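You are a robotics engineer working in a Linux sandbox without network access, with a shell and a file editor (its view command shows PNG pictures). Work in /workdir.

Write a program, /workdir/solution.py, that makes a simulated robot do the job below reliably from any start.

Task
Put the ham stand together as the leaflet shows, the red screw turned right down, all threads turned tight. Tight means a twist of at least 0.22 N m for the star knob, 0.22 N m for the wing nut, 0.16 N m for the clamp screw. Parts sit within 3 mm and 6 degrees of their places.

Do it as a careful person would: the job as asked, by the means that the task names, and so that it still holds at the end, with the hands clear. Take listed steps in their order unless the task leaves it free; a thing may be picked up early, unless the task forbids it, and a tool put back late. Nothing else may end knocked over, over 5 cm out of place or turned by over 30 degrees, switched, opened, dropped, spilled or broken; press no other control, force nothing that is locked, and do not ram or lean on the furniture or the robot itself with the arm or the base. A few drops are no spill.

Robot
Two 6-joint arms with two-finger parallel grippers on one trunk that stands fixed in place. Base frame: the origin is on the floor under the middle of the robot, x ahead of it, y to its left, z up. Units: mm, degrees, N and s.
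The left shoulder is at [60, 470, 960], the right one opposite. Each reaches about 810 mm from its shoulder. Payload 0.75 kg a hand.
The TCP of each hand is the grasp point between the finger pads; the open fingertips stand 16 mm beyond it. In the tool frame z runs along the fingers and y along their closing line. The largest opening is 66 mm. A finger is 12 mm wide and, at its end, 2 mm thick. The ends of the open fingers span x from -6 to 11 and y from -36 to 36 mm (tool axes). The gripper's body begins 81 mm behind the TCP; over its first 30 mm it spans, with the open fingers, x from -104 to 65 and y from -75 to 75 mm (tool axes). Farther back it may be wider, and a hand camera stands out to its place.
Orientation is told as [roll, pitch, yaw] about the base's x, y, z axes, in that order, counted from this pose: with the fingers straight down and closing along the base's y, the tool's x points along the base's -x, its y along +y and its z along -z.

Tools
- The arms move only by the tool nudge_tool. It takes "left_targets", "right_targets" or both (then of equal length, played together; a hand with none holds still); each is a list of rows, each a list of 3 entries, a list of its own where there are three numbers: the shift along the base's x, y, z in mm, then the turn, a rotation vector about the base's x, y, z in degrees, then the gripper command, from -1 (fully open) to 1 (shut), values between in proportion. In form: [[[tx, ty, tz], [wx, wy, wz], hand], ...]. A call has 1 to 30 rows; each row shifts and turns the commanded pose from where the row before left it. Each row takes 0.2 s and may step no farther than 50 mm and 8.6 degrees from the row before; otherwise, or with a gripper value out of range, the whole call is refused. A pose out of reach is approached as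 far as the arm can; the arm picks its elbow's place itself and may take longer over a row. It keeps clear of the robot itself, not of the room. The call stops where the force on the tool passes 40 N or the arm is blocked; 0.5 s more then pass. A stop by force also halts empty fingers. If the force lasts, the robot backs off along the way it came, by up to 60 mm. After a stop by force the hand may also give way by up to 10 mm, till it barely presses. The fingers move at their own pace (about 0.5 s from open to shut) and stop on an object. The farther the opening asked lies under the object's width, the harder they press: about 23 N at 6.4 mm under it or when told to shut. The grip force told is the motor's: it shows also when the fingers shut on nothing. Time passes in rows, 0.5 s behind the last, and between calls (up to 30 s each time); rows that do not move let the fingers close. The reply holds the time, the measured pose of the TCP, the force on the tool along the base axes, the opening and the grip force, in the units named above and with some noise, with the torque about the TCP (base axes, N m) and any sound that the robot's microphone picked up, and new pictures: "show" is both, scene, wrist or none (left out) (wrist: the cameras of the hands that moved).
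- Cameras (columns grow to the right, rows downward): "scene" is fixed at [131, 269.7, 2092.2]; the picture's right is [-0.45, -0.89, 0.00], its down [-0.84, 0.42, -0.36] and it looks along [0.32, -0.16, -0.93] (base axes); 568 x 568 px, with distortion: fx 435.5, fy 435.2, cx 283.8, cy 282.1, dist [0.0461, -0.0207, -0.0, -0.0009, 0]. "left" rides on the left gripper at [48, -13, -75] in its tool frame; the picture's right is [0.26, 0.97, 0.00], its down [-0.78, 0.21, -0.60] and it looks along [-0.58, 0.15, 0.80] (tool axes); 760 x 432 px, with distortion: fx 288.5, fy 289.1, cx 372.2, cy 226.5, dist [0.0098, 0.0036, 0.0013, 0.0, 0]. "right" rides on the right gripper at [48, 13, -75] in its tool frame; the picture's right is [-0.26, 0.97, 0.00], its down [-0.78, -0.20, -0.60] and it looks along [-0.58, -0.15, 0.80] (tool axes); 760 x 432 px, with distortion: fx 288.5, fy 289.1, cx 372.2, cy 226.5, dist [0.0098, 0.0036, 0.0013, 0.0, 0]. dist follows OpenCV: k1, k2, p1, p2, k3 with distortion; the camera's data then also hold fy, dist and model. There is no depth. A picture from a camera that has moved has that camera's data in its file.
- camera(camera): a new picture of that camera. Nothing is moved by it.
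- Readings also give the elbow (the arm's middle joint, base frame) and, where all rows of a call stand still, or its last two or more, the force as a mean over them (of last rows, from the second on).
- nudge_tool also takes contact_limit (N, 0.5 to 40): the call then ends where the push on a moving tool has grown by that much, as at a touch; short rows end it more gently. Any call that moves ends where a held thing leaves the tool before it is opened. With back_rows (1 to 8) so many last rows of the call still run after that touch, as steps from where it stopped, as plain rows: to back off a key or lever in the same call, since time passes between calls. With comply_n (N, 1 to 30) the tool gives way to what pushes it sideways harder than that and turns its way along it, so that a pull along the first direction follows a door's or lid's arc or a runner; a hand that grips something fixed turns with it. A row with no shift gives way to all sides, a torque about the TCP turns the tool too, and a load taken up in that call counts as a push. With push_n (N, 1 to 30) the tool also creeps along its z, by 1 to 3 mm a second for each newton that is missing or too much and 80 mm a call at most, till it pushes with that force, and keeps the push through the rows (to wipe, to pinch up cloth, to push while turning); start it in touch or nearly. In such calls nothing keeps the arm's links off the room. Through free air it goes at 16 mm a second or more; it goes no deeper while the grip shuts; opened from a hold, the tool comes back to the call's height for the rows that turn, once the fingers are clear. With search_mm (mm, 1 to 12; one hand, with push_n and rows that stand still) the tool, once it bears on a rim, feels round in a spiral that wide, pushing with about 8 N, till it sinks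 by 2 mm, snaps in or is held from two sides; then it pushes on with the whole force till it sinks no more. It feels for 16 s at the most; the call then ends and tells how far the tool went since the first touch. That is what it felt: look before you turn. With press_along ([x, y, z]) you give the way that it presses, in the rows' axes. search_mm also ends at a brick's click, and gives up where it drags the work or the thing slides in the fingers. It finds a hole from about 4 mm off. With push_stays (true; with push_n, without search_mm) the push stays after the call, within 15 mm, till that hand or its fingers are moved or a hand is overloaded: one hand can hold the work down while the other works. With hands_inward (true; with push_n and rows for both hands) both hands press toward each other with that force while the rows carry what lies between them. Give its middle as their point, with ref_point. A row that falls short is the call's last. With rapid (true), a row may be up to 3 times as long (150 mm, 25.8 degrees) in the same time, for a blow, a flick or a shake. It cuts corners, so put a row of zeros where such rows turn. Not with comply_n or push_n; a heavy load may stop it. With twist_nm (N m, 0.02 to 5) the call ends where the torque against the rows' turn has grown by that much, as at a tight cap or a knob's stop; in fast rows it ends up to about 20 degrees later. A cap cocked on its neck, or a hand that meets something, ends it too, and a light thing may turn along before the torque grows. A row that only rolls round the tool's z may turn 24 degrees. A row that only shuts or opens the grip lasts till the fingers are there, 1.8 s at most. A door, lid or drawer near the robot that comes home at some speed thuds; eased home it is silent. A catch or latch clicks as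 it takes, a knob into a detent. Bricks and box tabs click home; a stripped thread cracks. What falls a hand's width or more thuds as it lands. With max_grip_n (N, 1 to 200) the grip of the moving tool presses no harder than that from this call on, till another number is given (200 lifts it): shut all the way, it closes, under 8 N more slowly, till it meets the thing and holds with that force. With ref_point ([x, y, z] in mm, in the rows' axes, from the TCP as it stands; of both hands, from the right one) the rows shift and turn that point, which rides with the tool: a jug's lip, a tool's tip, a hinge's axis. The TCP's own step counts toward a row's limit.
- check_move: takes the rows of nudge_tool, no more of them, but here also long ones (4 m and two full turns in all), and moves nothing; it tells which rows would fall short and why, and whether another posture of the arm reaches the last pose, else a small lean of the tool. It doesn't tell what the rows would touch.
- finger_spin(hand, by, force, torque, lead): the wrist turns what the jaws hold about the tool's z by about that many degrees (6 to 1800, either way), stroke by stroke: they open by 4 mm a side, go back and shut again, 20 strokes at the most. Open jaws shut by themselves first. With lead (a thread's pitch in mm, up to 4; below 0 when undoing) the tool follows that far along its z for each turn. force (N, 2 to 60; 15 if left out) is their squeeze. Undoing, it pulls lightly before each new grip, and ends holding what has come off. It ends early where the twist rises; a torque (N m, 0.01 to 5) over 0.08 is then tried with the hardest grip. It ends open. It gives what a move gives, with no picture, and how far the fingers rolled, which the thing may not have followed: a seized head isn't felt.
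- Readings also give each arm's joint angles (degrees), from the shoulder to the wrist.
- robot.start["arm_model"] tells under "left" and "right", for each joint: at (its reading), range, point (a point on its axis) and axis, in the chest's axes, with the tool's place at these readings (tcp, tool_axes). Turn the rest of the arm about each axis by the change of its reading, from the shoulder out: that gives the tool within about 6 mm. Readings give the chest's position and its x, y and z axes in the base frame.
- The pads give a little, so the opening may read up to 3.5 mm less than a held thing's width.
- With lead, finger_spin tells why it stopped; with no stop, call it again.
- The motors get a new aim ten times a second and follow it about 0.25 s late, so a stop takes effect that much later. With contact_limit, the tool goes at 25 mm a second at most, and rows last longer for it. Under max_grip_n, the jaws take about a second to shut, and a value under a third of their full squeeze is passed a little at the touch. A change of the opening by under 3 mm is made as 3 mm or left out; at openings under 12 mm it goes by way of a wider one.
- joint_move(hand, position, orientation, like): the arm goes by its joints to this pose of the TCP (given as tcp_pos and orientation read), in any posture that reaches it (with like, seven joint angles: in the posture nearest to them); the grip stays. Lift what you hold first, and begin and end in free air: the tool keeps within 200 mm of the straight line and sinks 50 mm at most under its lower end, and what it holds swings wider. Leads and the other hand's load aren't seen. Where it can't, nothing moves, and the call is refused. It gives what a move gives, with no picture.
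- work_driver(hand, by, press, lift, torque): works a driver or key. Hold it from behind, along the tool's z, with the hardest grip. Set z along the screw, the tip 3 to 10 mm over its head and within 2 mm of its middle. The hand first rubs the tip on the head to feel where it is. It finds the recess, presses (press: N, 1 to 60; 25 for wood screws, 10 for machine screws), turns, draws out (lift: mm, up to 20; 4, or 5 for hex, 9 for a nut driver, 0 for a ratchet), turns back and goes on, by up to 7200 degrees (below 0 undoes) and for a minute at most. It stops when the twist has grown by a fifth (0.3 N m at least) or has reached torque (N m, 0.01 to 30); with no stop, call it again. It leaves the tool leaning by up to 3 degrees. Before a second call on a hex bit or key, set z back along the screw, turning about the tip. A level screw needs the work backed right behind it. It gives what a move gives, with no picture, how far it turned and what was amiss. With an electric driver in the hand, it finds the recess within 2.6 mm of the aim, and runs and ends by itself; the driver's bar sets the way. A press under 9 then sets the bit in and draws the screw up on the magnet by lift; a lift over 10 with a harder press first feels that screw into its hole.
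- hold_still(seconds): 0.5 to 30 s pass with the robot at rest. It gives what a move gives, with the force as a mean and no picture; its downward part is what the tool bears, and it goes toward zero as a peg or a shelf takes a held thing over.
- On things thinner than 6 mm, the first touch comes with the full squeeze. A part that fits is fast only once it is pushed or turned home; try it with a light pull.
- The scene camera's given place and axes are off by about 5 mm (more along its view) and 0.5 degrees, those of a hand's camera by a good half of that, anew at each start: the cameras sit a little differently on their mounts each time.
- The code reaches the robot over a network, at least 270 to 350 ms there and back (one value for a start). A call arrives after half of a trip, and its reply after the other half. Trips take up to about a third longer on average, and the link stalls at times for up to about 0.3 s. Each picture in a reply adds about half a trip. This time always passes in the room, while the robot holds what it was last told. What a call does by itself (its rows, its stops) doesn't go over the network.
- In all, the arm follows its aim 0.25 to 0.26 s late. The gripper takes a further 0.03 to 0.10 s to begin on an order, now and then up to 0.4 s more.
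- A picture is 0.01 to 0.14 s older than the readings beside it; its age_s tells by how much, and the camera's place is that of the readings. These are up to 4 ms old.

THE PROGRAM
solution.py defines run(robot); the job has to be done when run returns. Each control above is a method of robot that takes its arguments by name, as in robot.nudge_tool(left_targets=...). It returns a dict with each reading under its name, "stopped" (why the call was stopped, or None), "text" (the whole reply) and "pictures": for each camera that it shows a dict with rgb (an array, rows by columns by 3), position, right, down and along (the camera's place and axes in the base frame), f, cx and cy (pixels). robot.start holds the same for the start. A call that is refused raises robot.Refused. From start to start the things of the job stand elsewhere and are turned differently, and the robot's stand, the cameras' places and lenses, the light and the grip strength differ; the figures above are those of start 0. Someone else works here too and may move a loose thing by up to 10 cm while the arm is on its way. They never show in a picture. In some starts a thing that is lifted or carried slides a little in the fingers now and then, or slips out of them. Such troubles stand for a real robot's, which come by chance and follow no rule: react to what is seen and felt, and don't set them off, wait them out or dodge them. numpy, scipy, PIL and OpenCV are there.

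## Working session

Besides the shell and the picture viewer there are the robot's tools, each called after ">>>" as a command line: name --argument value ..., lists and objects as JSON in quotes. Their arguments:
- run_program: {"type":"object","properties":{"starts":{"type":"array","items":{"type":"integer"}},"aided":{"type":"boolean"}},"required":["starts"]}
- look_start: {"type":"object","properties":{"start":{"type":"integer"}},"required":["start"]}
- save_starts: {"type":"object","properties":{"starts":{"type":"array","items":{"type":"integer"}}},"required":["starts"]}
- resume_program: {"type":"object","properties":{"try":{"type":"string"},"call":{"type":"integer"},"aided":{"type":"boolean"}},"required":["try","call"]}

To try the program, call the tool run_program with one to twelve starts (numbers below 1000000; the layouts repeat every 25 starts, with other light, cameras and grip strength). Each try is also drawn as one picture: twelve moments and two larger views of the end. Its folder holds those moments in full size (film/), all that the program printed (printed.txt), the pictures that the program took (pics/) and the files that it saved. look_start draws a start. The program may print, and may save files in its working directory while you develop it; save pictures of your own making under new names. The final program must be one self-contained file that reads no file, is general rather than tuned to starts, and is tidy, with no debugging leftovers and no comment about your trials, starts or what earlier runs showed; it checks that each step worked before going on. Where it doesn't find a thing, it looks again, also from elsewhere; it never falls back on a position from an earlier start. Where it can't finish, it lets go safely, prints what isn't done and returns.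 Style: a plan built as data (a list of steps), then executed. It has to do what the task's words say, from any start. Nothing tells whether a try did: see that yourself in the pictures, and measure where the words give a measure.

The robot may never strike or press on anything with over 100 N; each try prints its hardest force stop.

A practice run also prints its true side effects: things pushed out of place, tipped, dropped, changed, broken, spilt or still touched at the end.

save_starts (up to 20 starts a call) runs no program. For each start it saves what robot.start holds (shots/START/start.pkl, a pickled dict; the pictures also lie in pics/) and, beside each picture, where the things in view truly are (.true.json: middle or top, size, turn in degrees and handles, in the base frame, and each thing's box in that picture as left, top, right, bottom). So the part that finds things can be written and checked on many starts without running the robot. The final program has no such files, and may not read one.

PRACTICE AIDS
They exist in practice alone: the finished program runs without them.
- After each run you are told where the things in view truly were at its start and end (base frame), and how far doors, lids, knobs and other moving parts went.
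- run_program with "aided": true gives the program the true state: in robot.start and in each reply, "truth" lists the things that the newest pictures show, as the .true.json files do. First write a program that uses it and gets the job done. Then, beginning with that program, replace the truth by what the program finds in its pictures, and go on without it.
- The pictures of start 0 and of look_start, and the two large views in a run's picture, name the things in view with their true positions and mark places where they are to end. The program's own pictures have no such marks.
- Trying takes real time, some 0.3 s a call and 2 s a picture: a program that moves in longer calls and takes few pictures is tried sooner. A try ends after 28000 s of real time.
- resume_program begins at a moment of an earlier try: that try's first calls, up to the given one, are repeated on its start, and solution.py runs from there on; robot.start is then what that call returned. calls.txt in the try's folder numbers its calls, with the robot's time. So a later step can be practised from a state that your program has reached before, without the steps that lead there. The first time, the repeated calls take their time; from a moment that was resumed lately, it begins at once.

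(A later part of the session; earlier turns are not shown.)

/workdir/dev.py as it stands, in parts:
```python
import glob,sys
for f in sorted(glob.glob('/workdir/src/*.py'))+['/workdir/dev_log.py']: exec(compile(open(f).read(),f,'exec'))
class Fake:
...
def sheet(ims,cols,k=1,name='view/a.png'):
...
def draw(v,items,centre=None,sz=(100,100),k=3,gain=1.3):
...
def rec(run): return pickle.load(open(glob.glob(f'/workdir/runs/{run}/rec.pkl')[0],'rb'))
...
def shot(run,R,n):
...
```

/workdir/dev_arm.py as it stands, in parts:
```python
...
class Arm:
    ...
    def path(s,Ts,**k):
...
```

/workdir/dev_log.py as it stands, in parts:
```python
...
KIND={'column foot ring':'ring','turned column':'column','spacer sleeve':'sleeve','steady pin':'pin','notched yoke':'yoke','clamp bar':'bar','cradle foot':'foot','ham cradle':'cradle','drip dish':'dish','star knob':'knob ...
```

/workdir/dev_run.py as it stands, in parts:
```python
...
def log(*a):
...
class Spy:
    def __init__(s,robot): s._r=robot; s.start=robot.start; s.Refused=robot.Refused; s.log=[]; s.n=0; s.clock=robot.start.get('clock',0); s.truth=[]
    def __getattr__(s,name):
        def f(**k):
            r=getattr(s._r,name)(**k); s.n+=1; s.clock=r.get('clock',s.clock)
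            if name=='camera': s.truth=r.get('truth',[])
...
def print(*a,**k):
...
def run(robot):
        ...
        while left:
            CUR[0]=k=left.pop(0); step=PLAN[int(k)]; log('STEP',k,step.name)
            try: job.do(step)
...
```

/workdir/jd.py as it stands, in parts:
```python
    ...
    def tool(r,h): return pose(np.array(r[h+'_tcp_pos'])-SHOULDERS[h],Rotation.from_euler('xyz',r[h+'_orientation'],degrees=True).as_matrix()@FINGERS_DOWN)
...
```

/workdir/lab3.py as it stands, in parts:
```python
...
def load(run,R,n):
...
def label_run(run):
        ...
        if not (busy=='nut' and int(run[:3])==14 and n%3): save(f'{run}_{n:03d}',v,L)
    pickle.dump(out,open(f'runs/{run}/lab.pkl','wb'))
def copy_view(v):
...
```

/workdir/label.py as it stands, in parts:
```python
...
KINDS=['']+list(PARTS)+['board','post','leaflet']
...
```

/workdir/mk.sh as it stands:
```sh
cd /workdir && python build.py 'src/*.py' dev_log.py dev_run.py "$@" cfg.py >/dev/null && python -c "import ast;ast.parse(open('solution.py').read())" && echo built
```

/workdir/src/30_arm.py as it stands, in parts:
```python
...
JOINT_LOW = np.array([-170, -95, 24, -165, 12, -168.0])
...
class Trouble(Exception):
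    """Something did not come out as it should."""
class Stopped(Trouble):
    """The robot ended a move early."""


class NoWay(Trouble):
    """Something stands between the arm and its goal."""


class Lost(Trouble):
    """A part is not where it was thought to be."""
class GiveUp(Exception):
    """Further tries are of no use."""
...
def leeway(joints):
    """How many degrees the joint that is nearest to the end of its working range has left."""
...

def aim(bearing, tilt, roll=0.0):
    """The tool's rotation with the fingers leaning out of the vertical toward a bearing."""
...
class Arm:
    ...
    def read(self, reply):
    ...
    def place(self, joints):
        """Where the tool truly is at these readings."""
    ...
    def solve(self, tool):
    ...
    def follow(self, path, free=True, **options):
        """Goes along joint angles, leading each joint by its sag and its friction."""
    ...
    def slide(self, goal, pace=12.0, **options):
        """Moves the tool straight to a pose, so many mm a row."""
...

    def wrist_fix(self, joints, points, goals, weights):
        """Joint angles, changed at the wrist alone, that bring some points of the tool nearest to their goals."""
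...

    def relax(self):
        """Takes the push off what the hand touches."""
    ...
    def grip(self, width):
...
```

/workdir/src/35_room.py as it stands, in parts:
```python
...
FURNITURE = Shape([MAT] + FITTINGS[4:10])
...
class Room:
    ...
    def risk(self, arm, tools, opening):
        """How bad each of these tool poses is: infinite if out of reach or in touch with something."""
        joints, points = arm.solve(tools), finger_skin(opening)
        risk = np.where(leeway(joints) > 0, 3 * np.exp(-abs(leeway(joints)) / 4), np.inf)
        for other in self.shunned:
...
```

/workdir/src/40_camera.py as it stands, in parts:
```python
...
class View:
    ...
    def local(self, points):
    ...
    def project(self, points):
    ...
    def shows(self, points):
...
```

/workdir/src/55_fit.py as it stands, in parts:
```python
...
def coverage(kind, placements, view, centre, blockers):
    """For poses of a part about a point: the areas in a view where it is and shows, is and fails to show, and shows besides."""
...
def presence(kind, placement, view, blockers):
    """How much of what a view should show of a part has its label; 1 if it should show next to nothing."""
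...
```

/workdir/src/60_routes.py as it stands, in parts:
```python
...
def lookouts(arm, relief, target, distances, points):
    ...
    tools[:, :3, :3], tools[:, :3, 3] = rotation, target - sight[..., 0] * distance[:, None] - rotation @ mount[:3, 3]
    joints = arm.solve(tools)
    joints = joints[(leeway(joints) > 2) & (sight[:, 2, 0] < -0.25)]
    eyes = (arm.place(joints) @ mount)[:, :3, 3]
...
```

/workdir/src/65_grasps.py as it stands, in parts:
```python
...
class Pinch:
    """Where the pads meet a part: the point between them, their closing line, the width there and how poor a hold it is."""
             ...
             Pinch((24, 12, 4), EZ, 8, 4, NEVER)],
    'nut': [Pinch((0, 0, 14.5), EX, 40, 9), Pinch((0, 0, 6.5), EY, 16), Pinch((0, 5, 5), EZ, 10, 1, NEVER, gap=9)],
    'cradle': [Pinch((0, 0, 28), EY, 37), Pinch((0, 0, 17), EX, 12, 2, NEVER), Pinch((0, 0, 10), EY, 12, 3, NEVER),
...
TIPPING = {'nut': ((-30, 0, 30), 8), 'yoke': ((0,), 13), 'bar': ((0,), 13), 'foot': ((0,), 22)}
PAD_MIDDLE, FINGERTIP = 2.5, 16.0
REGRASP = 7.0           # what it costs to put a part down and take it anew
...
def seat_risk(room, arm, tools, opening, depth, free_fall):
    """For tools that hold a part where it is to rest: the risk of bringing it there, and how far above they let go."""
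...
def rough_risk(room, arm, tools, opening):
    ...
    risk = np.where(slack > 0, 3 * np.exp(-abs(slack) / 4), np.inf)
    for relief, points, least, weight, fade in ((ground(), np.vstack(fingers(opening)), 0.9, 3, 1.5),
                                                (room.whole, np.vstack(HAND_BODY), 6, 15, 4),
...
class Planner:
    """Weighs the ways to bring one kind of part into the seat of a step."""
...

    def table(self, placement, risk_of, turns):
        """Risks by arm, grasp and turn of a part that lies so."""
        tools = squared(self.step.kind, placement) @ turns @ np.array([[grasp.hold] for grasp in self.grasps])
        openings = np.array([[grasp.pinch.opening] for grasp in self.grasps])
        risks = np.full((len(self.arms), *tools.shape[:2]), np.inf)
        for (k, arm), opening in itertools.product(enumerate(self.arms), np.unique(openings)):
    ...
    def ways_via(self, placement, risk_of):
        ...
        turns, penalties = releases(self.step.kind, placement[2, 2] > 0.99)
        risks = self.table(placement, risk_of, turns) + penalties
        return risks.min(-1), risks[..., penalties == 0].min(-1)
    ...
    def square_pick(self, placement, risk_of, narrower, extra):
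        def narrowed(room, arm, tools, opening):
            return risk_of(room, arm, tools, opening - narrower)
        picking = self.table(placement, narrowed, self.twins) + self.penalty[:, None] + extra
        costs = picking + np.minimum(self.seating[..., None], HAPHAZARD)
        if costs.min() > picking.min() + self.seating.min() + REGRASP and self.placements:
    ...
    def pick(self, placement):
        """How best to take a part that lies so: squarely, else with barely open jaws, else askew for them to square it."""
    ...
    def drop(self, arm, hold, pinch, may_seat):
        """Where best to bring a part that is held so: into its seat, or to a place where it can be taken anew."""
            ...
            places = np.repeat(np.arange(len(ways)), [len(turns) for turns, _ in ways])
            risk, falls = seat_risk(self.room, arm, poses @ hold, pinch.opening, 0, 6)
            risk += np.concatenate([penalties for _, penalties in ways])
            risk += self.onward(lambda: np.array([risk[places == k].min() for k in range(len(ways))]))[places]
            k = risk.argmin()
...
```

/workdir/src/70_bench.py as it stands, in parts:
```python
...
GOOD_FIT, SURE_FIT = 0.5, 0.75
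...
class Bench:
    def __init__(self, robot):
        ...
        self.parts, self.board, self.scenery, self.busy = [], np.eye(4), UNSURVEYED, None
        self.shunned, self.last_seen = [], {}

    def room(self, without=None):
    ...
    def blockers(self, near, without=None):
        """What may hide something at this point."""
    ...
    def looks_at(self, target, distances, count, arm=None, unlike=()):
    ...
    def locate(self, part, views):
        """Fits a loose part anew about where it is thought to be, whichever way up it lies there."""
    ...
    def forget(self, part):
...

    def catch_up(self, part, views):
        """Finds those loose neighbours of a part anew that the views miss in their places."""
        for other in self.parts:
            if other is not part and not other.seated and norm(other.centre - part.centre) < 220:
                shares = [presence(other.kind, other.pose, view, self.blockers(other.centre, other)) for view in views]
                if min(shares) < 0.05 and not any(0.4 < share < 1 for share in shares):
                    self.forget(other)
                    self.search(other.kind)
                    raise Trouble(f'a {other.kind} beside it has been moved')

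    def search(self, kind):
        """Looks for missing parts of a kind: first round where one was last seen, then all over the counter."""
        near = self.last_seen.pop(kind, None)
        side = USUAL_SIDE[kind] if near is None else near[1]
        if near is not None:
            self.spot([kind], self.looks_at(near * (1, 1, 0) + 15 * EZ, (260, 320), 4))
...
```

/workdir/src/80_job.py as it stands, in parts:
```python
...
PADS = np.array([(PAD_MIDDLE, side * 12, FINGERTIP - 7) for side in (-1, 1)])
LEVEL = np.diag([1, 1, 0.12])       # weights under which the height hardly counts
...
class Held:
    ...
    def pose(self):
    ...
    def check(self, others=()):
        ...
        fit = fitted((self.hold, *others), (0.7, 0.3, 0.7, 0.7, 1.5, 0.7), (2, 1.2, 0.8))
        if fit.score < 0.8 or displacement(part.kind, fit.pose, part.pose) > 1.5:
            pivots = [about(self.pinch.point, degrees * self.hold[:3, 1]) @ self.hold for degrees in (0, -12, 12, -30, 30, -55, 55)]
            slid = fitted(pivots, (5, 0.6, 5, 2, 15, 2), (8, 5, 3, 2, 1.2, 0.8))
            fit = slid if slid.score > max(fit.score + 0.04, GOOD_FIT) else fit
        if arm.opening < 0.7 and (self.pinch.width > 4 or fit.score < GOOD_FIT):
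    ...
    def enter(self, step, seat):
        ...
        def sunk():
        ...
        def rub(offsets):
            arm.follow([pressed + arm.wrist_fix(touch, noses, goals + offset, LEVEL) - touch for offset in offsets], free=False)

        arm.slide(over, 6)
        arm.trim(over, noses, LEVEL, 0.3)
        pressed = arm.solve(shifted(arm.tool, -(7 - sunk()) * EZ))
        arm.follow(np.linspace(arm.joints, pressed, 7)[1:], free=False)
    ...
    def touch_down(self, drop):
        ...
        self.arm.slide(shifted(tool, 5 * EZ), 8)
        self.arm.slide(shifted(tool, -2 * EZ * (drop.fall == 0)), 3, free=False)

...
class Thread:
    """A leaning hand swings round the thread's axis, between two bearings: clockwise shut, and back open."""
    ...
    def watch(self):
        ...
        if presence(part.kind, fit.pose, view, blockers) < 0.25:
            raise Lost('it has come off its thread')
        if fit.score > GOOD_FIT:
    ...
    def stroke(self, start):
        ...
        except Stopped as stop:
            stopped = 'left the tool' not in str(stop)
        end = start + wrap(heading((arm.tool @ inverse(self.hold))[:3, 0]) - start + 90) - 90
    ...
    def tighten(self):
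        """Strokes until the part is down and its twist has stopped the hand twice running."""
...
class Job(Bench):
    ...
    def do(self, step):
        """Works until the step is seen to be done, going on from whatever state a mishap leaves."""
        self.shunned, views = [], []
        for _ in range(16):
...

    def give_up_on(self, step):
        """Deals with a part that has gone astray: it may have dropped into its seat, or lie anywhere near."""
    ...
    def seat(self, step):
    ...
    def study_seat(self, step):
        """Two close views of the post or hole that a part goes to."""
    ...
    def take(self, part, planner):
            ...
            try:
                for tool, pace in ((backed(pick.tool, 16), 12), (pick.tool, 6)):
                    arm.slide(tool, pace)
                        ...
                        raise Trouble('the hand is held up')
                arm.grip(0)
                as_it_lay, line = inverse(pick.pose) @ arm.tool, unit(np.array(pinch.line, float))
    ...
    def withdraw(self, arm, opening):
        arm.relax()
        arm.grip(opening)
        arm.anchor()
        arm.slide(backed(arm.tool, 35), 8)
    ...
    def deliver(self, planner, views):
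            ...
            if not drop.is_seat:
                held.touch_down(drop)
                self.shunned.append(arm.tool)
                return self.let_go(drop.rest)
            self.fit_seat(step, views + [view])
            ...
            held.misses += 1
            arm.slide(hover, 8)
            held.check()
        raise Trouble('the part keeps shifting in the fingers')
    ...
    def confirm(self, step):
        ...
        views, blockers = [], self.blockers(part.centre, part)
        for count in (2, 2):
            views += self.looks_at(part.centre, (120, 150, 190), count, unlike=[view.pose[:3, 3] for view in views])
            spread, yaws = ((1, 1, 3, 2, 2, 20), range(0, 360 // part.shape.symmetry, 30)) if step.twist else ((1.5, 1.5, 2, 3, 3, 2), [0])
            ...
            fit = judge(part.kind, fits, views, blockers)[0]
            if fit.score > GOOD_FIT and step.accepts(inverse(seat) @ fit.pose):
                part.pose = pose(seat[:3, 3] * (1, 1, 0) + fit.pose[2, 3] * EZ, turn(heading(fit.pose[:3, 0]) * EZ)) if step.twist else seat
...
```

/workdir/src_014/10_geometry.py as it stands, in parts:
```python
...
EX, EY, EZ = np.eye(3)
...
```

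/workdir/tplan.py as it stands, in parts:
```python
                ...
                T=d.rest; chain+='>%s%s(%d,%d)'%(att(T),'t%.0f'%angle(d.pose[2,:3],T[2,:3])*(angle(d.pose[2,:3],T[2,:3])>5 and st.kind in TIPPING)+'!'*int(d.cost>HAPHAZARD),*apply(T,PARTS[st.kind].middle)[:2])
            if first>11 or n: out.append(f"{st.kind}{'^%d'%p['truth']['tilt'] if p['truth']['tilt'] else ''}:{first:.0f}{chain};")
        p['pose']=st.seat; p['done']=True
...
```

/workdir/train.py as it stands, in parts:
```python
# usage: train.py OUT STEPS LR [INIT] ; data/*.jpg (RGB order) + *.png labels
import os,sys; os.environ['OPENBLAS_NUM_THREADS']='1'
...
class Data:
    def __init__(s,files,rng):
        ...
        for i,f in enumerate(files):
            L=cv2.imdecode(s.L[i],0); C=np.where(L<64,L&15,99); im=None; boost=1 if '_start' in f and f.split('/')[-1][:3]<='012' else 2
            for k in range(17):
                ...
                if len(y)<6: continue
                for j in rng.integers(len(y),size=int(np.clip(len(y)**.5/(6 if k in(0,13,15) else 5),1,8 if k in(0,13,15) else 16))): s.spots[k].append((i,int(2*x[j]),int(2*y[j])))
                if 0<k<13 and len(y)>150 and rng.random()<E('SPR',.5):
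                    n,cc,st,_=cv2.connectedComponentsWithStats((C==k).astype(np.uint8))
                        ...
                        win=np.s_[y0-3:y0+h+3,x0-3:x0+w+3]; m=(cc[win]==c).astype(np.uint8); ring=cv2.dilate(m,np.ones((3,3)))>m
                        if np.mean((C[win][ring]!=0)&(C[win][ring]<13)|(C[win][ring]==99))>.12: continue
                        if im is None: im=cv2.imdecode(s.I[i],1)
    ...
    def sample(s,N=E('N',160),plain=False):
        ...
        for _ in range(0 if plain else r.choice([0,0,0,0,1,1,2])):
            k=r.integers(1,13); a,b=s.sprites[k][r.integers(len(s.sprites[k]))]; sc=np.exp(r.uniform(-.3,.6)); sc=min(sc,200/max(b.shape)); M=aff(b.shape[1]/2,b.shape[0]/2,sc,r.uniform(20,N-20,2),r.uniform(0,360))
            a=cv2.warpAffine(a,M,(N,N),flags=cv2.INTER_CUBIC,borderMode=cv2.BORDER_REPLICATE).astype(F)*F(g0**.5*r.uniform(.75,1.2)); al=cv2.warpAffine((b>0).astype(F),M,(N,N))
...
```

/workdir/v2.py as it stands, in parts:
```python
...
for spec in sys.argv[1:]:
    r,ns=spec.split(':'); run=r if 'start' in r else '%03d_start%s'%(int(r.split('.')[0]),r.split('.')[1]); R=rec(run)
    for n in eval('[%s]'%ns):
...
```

```bash
cd /workdir; export OPENBLAS_NUM_THREADS=1; cat > v4.py <<'E'
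# v4.py KIND RUN:ids ... crops round the nearest KIND with label borders
from label import *
ims=[]; kind=sys.argv[1]; k=float(os.environ.get('Z',1))
for spec in sys.argv[2:]:
    r,ns=spec.split(':'); run='%03d_start%s'%(int(r.split('.')[0]),r.split('.')[1]); LB=pickle.load(open(f'runs/{run}/lab.pkl','rb')); R=rec(run)
    for n in eval('[%s]'%ns):
        f=f'data/{run}_{n:03d}.jpg'
        if not os.path.exists(f): continue
        im=cv2.imread(f); L=cv2.imread(f[:-3]+'png',0); e=cv2.morphologyEx(L,cv2.MORPH_GRADIENT,np.ones((2,2),np.uint8))>0; v=shot(run,R,n); v.pose=LB[n]['pose']
        i=min((i for i in LB[n]['items'] if i['kind']==kind),key=lambda i:norm(i['pose'][:3,3]-v.pose[:3,3])); c=v.project(apply(i['pose'],PARTS[kind].middle))
        C=cv2.dilate(np.where(L<64,L&15,0).astype(np.uint8),np.ones((2,2),np.uint8)); im=np.clip(im*1.3,0,255).astype(np.uint8); im[(L&64)>0]//=2; im[e]=im[e]//2+np.where(C[e][:,None]==KINDS.index(kind),(0,255,0),(255,0,0))//2
        im=cv2.warpAffine(im,np.array([[k,0,95-c[0]*k],[0,k,95-c[1]*k]]),(190,190),flags=cv2.INTER_CUBIC); cv2.putText(im,'%s %d %.2f'%(r,n,i['score']),(3,12),0,.4,(255,255,0)); ims.append(im)
sheet(ims,8)
E
rm -f view/*.png; Z=1.3 python v4.py nut 15.0:49,50,51,53,54,55,56,57,58,59,156,157,161,165,167,185,186,291,295,300,322,323,324,326 15.2:62,63,64,65,67,68,196,198,201,204,205,207 15.4:66,67,68,69,70,72,172,175,177,374,574,576 15.6:65,66,67,68,69,70,176,182,183,279,383,388,390,394,395,396
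```

```text
(no output)
```

View /workdir/view/a.png

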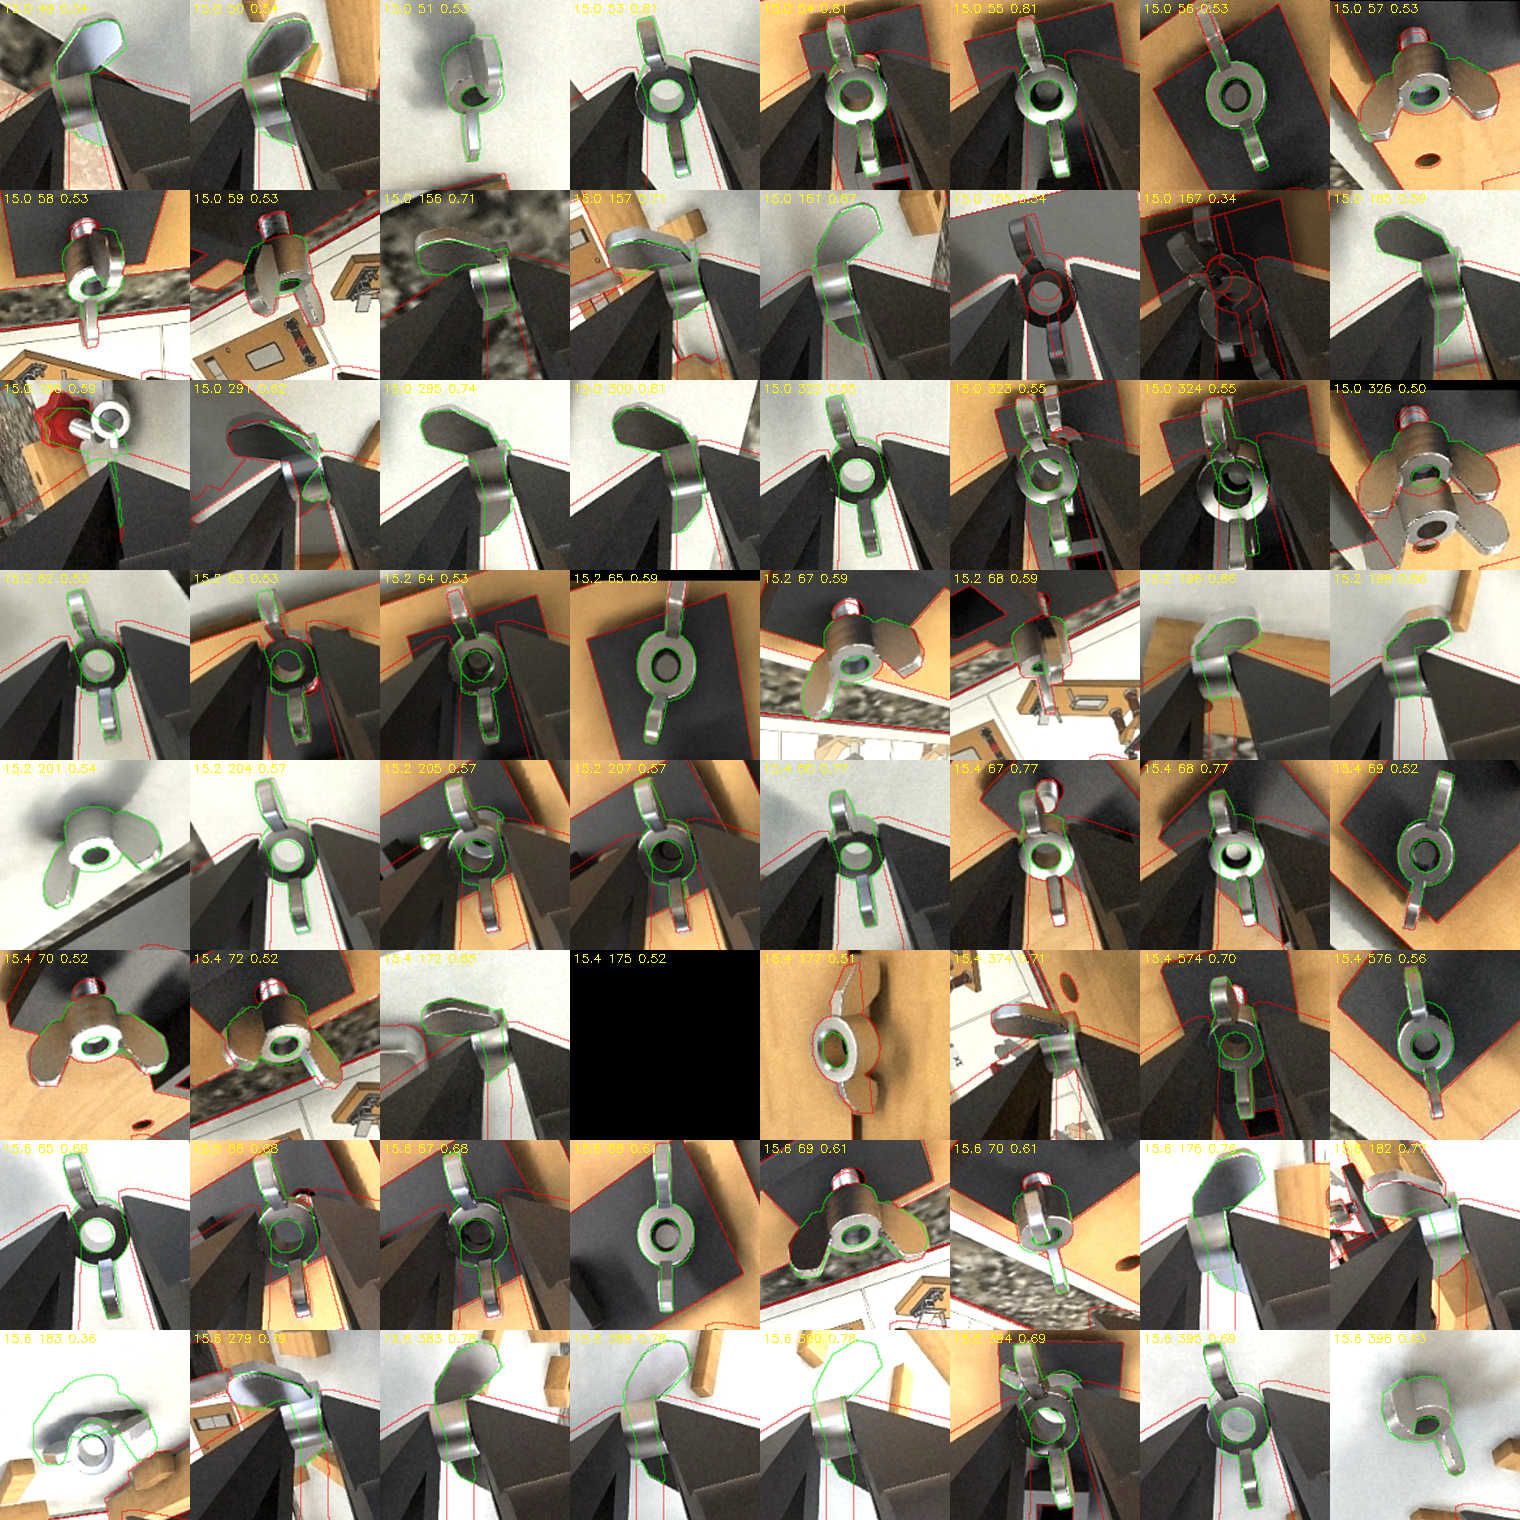

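```bash
cd /workdir; export OPENBLAS_NUM_THREADS=1; python - <<'E'
import glob,os
keep={0:lambda n:n<=162 and n!=158 or n in(185,295,296,300,301,322),2:lambda n:n<=68 or 196<=n<=207,4:lambda n:n<=173,6:lambda n:n<=182 and n!=178}
for s,k in keep.items():
    for f in glob.glob(f'data/015_start{s}_*'):
        if not k(int(f[-7:-4])): os.remove(f)
s=open('train.py').read()
s=s.replace("boost=1 if '_start' in f and f.split('/')[-1][:3]<='012' else 2","new=f.split('/')[-1][:3]>='015'")
s=s.replace("1,8 if k in(0,13,15) else 16))):","1,8 if k in(0,13,15) else 16))*(E('NUT',4) if new and k==9 and len(y)>200 else 1)):")
s=s.replace("if 0<k<13 and len(y)>150 and rng.random()<E('SPR',.5):","if 0<k<13 and len(y)>150 and (rng.random()<E('SPR',.5) or new and k==9):")
s=s.replace("if np.mean((C[win][ring]!=0)&(C[win][ring]<13)|(C[win][ring]==99))>.12: continue","if np.mean((C[win][ring]!=0)&(C[win][ring]<13)&(k!=9)|(C[win][ring]==99))>.12: continue")
s=s.replace("k=r.integers(1,13); a,b=","k=r.integers(1,13) if r.random()<.75 else 9; a,b=").replace("p[9]=3;","p[9]=4.5;")
open('train.py','w').write(s)
E
pkill -f train.py; sleep 1; cp net3.pkl net3b.pkl; HOLD=start27,014_start3,015_start6 TWO=1 NB=12 EV=2000 DECAY=1000 VERB=1 nohup nice -n 19 python train.py net4.pkl 400000 0.002 net3b.pkl > train4.log 2>&1 &
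cd /workdir
python - <<'E'
from dev import *
for run in ['014_start%d'%s for s in range(6)]+['015_start0','015_start4','015_start6']:
    R=rec(run); last=None; n=0; out=[]
    for s in R['shots']:
        if not s['held']: last=None; continue
        k=next(p[0] for p in s['parts'] if p[3]==s['held'][0]); tool=s['pose']@inverse(s['mount']); c0=apply(tool@inverse(s['held'][1]),PARTS[k].middle)
        C=[t for t in s['truth'] if KIND.get(t['name'])==k and norm(t['centre']-R['WB']-c0)<20]
        if not C: continue
        t=min(C,key=lambda t:norm(t['centre']-R['WB']-c0)); c=apply(inverse(tool),t['centre']-R['WB']); n+=1
        if last is not None and norm(c-last[0])>2.6: out.append('%s v%d d%s g%s/%s tilt %d>%d'%(k,s['no'],(c-last[0]).round(),(-last[1][2,:3]).round(1),(-tool[2,:3]).round(1),last[2],t['tilt']))
        last=(c,tool,t['tilt'])
    print(run,n,*out,sep='\n  ')
E
```

```text
014_start0
  133
014_start1
  57
014_start2
  132
014_start3
  59
  knob v133 d[1. 0. 3.] g[-0.1  0.5  0.8]/[0.4 0.  0.9] tilt 44>58
014_start4
  140
014_start5
  60
015_start0
  12
015_start4
  9
015_start6
  13
```

```bash
cd /workdir; export OPENBLAS_NUM_THREADS=1; python - <<'E'
from label import *
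ims=[]
for run,ns,kind in (('015_start2',(38,39),'nut'),('015_start6',None,'screw')):
    R=rec(run)
    if ns is None: n=next(s['no'] for s in R['shots'] if 'search' in s['tag'] and s['step']==0); ns=(n-2,n-1); print(ns,[ (p[0],p[1][:3,3].round()) for p in R['shots'][n+4]['parts'] if p[0]==kind])
    for n in ns:
        v=shot(run,R,n)
        for k,T,_,_ in v.shot['parts']:
            if k==kind:
                c=apply(T,PARTS[k].middle); bl=[(PARTS[q[0]],q[1]) for q in v.shot['parts'] if q[1] is not T]+[(FURNITURE,np.eye(4)),(BOARD,np.eye(4))]
                print(run,n,c.round(),v.local(c).round(),coverage(k,[T],v,c,bl).round(1))
                if v.shows(c): ims.append(draw(v,[(PARTS[k],T)],c,(100,100),3))
sheet(ims,4)
E
```

```text
015_start2 38 [  18. -404.   17.] [ 11. -50. 205.] [[21.9 95.2  2.7]]
015_start2 38 [-123. -193.    8.] [-112.  -75.  -16.] [[0. 0. 0.]]
015_start2 39 [  18. -404.   17.] [-42. -59.  44.] [[0. 0. 0.]]
015_start2 39 [-123. -193.    8.] [134. -68. 227.] [[  5.5 106.4   8.2]]
(38, 39) [('screw', array([ -50., -386.,   13.]))]
015_start6 38 [ -56. -315.   22.] [-45. -44.  81.] [[  4.1 153.3  48. ]]
015_start6 39 [ -56. -315.   22.] [-54. -32. 141.] [[  0.  122.8   0.1]]
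```

View /workdir/view/a.png

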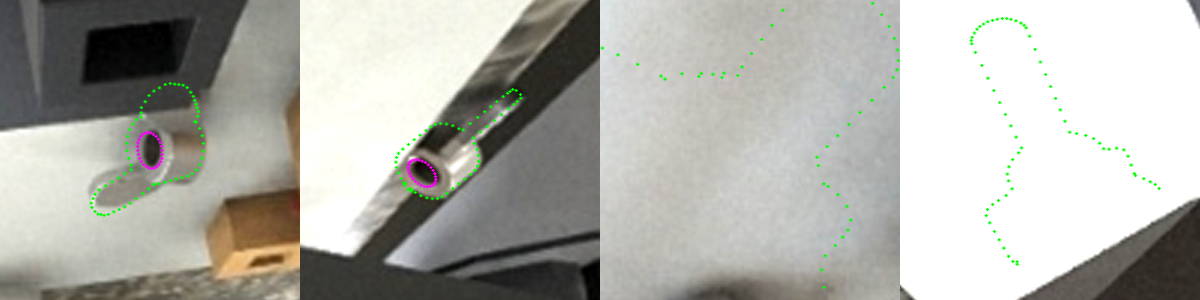

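```bash
cd /workdir; cat > ed.py <<'E'
def sub(f,a,b):
    f='/workdir/src/'+f+'.py' if '.' not in f else f; s=open(f).read(); assert s.count(a)==1,(f,s.count(a),a); open(f,'w').write(s.replace(a,b))
def between(f,a,b,new):
    f='/workdir/src/'+f+'.py' if '.' not in f else f; s=open(f).read(); assert s.count(a)==1,(f,s.count(a),a); i=s.index(a); j=s.index(b,i) if b else len(s); open(f,'w').write(s[:i]+new+s[j:])
E
python - <<'E'
from ed import *
between('30_arm','    def wrist_fix(','    def relax(','''    def fix(self, joints, points, goals, weights, first=3):
        """Joint angles, changed from the wrist or the elbow on, that bring some points of the tool nearest to their goals."""
        movable = np.eye(6)[first:]
        placed = carry(self.place(joints + np.r_[np.zeros((1, 6)), 0.1 * movable]), points) @ weights
        slope = (placed[1:] - placed[0]).reshape(len(movable), -1) / 0.1
        step = np.linalg.solve(slope @ slope.T + 0.1 * np.eye(len(movable)), slope @ (goals @ weights - placed[0]).ravel())
        return joints + step @ movable

    def trim(self, goal, points, weights, tolerance):
        """Makes up for what friction has left undone, with the finest joints that can; tells what is left."""
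        goals = apply(goal, points)

        def miss(joints):
            return norm((apply(self.place(joints), points) - goals) @ weights, axis=1).max()

        for coarse in (True, True, True, True, False, False, False):
            wrist, elbow = (self.fix(self.joints, points, goals, weights, first) for first in (3, 2))
            fine = [joints for joints in (wrist, elbow) if miss(joints) < tolerance and abs(joints - self.joints).max() < 3]
            if miss(self.joints) > tolerance and (coarse or miss(self.joints) > miss(wrist) + tolerance / 2):
                self.follow([(*fine, self.solve(goal))[0] if coarse else wrist])
        return miss(self.joints)

''')
sub('30_arm','''def aim(''','''def strain(joints):
    """How bad postures are: near the end of a joint's range, and stretched out, where the arm is least steady."""
    spare = np.stack([leeway(joints) / 4, (joints[..., 2] - JOINT_LOW[2]) / 12])
    return np.where(spare[0] > 0, 2.5 * np.exp(-abs(spare)).sum(0), np.inf)


def aim(''')
sub('35_room','risk = np.where(leeway(joints) > 0, 3 * np.exp(-abs(leeway(joints)) / 4), np.inf)','risk = strain(joints)')
f='65_grasps'
between(f,'    joints = arm.solve(tools)\n    slack','    for relief, points, least','''    risk = np.maximum(strain(arm.solve(tools)), strain(arm.solve(shifted(tools, 30 * EZ))))
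''')
sub(f,'''PAD_MIDDLE, FINGERTIP''','''BRUSH = 5.0             # so much of the jaws' opening may then brush the ground
PAD_MIDDLE, FINGERTIP''')
sub(f,'def table(self, placement, risk_of, turns):','def table(self, placement, risk_of, turns, narrower=0):')
sub(f,'openings = np.array([[grasp.pinch.opening] for grasp in self.grasps])\n','openings = np.array([[grasp.pinch.opening] for grasp in self.grasps]) - narrower\n')
sub(f,'risks = self.table(placement, risk_of, turns) + penalties','risks = self.table(placement, risk_of, turns, BRUSH * (penalties > 0)) + penalties')
between(f,'        def narrowed(room','        costs = picking','''        picking = self.table(placement, risk_of, self.twins, narrower) + self.penalty[:, None] + extra
''')
between(f,'            risk, falls = seat_risk(self.room, arm, poses @ hold, pinch.opening, 0, 6)','            risk += self.onward','''            risk, falls = np.concatenate([penalties for _, penalties in ways]).astype(float), np.zeros(len(poses))
            for some, opening, free_fall in ((risk == 0, pinch.opening, 6), (risk > 0, pinch.opening - BRUSH, 0)):
                more, falls[some] = seat_risk(self.room, arm, poses[some] @ hold, opening, 0, free_fall)
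                risk[some] += more
''')
f='70_bench'
sub(f,'self.shunned, self.last_seen = [], {}','self.shunned, self.looked_after, self.last_seen = [], [], {}')
between(f,'    def catch_up(','    def search(','''    def catch_up(self, part, views):
        """Looks after the loose neighbours of a part that the views miss in their places."""
        for other in self.parts:
            if other not in (part, *self.looked_after) and not other.seated and norm(other.centre - part.centre) < 200:
                shares = [presence(other.kind, other.pose, view, self.blockers(other.centre, other)) for view in views]
                if min(shares) < 0.1 and not any(0.4 < share < 1 for share in shares):
                    self.looked_after.append(other)
                    try:
                        self.locate(other, self.looks_at(other.centre, (150, 210), 2))
                    except Lost:
                        self.forget(other)
                        self.search(other.kind)
                    raise Trouble(f'a {other.kind} beside it seems to have been moved')

''')
f='80_job'
sub(f,'if fit.score < 0.8 or displacement','if fit.score < SURE_FIT or displacement')
sub(f,'max(fit.score + 0.04, GOOD_FIT)','max(fit.score + 0.07, GOOD_FIT)')
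sub(f,'arm.wrist_fix(','arm.fix(')
sub(f,'''        arm.trim(over, noses, LEVEL, 0.3)
''','''        if arm.trim(over, noses, LEVEL, 0.45) > 5 or sunk() < -12:
            return False
''')
sub(f,'shifted(tool, -2 * EZ * (drop.fall == 0)), 3','shifted(tool, -3.5 * EZ * (drop.fall == 0)), 3')
sub(f,"raise Lost('it has come off its thread')","raise Trouble('it is not to be seen on its thread')")
between(f,'        self.shunned, views = [], []','    def give_up_on','''        self.shunned, self.looked_after, views, knocks = [], [], [], 0
        for _ in range(20):
            try:
                views = views or self.study_seat(step)
                if step.part not in self.parts:
                    step.part = self.next_part(step)
                if not step.part.seated:
                    planner = Planner(self.arms, self.room(step.part), step, self.seat(step))
                    self.held = self.held or self.take(step.part, planner)
                    self.deliver(planner, views)
                if step.part.seated and self.confirm(step):
                    if step.twist:
                        Thread(self, step.part, step, self.seat(step)).tighten()
                    return
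            except Trouble as trouble:
                print(f'{step.name}: {trouble}')
                knocks += isinstance(trouble, Stopped) and not trouble.is_slip
                if knocks > 2:
                    raise GiveUp('the arm keeps running into something') from trouble
                if isinstance(trouble, Lost):
                    self.give_up_on(step)
        raise GiveUp('too many tries')

''')
sub('30_arm','''    """The robot ended a move early."""
''','''    """The robot ended a move early."""

    @property
    def is_slip(self):
        return 'left the tool' in str(self)
''')
sub(f,"stopped = 'left the tool' not in str(stop)","stopped = not stop.is_slip")
between(f,'                for tool, pace in ((backed','                arm.grip(0)','''                for back, pace in ((14, 12), (-0.5, 5)):
                    arm.slide(backed(pick.tool, back), pace)
                    miss = arm.trim(backed(pick.tool, back), PADS, pick.tool[:3, :3] * (1, 1, 0.35 if back < 0 else 0.1), 0.6)
                if miss > 3:
                    raise Trouble('the hand is held up')
''')
sub(f,'''                held.touch_down(drop)
                self.shunned.append(arm.tool)
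''','''                self.shunned.append(drop.pose @ held.hold)
                held.touch_down(drop)
''')
sub(f,'''            arm.slide(hover, 8)
''','''            arm.relax()
            arm.slide(shifted(arm.tool, max(hover[2, 3] - arm.tool[2, 3], 20) * EZ), 8)
''')
sub(f,'''        for count in (2, 2):
            views += self.looks_at(part.centre, (120, 150, 190), count,''','''        for enough in (GOOD_FIT + 0.1, GOOD_FIT - 0.2):
            views += self.looks_at(part.centre, (120, 150, 190), 2,''')
sub(f,'if fit.score > GOOD_FIT and step.accepts','if fit.score > enough and step.accepts')
sub('dev_run.py',"            r=getattr(s._r,name)(**k); s.n+=1;","            if s.clock>s.limit and name=='camera': s.limit=1e9; raise GiveUp('DEV time cap')\n            r=getattr(s._r,name)(**k); s.n+=1;")
sub('dev_run.py',"s.truth=[]\n","s.truth=[]; s.limit=1e9\n")
sub('dev_run.py',"log('STEP',k,step.name)","log('STEP',k,step.name); SPY.limit=SPY.clock+CAP")
E
cat > cfg.py <<'E'
GO_ON=False; CAP=800
def STEPS(s): return range(7)
E
sh mk.sh; export OPENBLAS_NUM_THREADS=1; python tplan.py all 2>&1 | cut -c1-330; cat train4.log
```

```text
built
26 [473   0] nut^90:11 r0; nut^90:17 r2>Ut32(-75,-270) r1; screw^90:16 r1>S(-92,19) l0; 31s
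Traceback (most recent call last):
  File "/workdir/tplan.py", line 23, in <module>
    T=d.rest; chain+='>%s%s(%d,%d)'%(att(T),'t%.0f'%angle(d.pose[2,:3],T[2,:3])*(angle(d.pose[2,:3],T[2,:3])>5 and st.kind in TIPPING)+'!'*int(d.cost>HAPHAZARD),*apply(T,PARTS[st.kind].middle)[:2])
                                            ~~~~~~~~~~~~~~~~~~~~~~~~~~~~~~~~~~~^^~~~~~~~~~~~~~~~~~~~~~~~~~~~~~~~~~~~~~~~~~~~~~~~~~~~~~
TypeError: can't multiply sequence by non-int of type 'numpy.bool'
spots [18743, 2772, 4886, 2264, 4345, 4028, 3255, 1836, 6950, 4862, 3590, 4882, 2784, 11509, 3734, 11392, 7775] sprites [0, 177, 252, 164, 113, 83, 210, 111, 98, 247, 64, 74, 158]
spots [2960, 560, 898, 447, 840, 923, 893, 419, 838, 1289, 322, 376, 364, 1661, 568, 1855, 958] sprites [0, 18, 26, 20, 9, 13, 35, 9, 18, 62, 6, 9, 18]
params 205871
```

```bash
cd /workdir; python - <<'E'
from ed import *
sub('65_grasps',"Pinch((0, 0, 14.5), EX, 40, 9), ","")
sub('tplan.py',"*(angle(d.pose[2,:3],T[2,:3])>5 and st.kind in TIPPING)","*bool(angle(d.pose[2,:3],T[2,:3])>5 and st.kind in TIPPING)")
sub('tplan.py',"if first>11 or n:","if first>(11 if len(only)<4 else 22 if st.kind in('nut','screw') else 12):")
E
export OPENBLAS_NUM_THREADS=1; timeout 570 python tplan.py all 2>&1 | cut -c1-330
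```

```text
26 [473   0]  26s
38 [523 -50] nut^80:33 r1~20>Ut32(-75,-270) r0; cradle^90:14 r1>S(-75,-390) r3; 13s
25 [523   0] dish:16 r2>U(-75,-390) r2; ring:23 l1n; 18s
27 [423 100] cradle:21 r3~14; 22s
28 [473  50] cradle:24 r3~20>U(-75,-390) r0; 19s
29 [423 -50] knob^180:13 l2>S(-75,270) l1; 20s
30 [423 100] cradle^90:14 r1>S(-75,-270) r3; 23s
31 [423 100]  23s
32 [573  50] nut^90:inf NOPICK(inf); dish:60 r0>U!(-75,-270) r0>U!(-75,-270) r0>U!(-75,-270) r0>U!(-75,-270) r0>U!(-75,-270) r0>U!(-75,-270); 36s
33 [473   0]  19s
34 [423   0]  20s
35 [473 100] cradle:21 r0~14>U(-75,-390) r0; dish:12 r0>U(0,-55) l0; 23s
36 [373 100] bar:26 l3~14>U(-30,330) l1; 22s
37 [473   0] knob^180:14 l2>S(-75,270) l1; 23s
39 [423 100]  24s
40 [423 100] nut:inf NOPICK(inf); yoke:13 l2>U(-30,390) l1; knob^172:13 l2>S(-75,270) l1; 25s
41 [523 -50] cradle^90:15 r1>S(-75,-270) r3; 19s
42 [423  50] bar:21 l3n>U(-30,270) l1; 24s
43 [473   0] nut^128:29 r1~14>Ut32(-75,-390) r0; 20s
44 [373 200] yoke^90:16 l4>S(-30,330) l3; 25s
45 [423  50] nut^90:29 r1~20>Ut32(-75,-270) r0; 25s
46 [523   0]  16s
47 [523  50] dish:14 r0>U(-75,-390) r2; 16s
48 [473   0] dish:27 r1~24>U(0,-55) r0; 22s
49 [423 100]  25s
```

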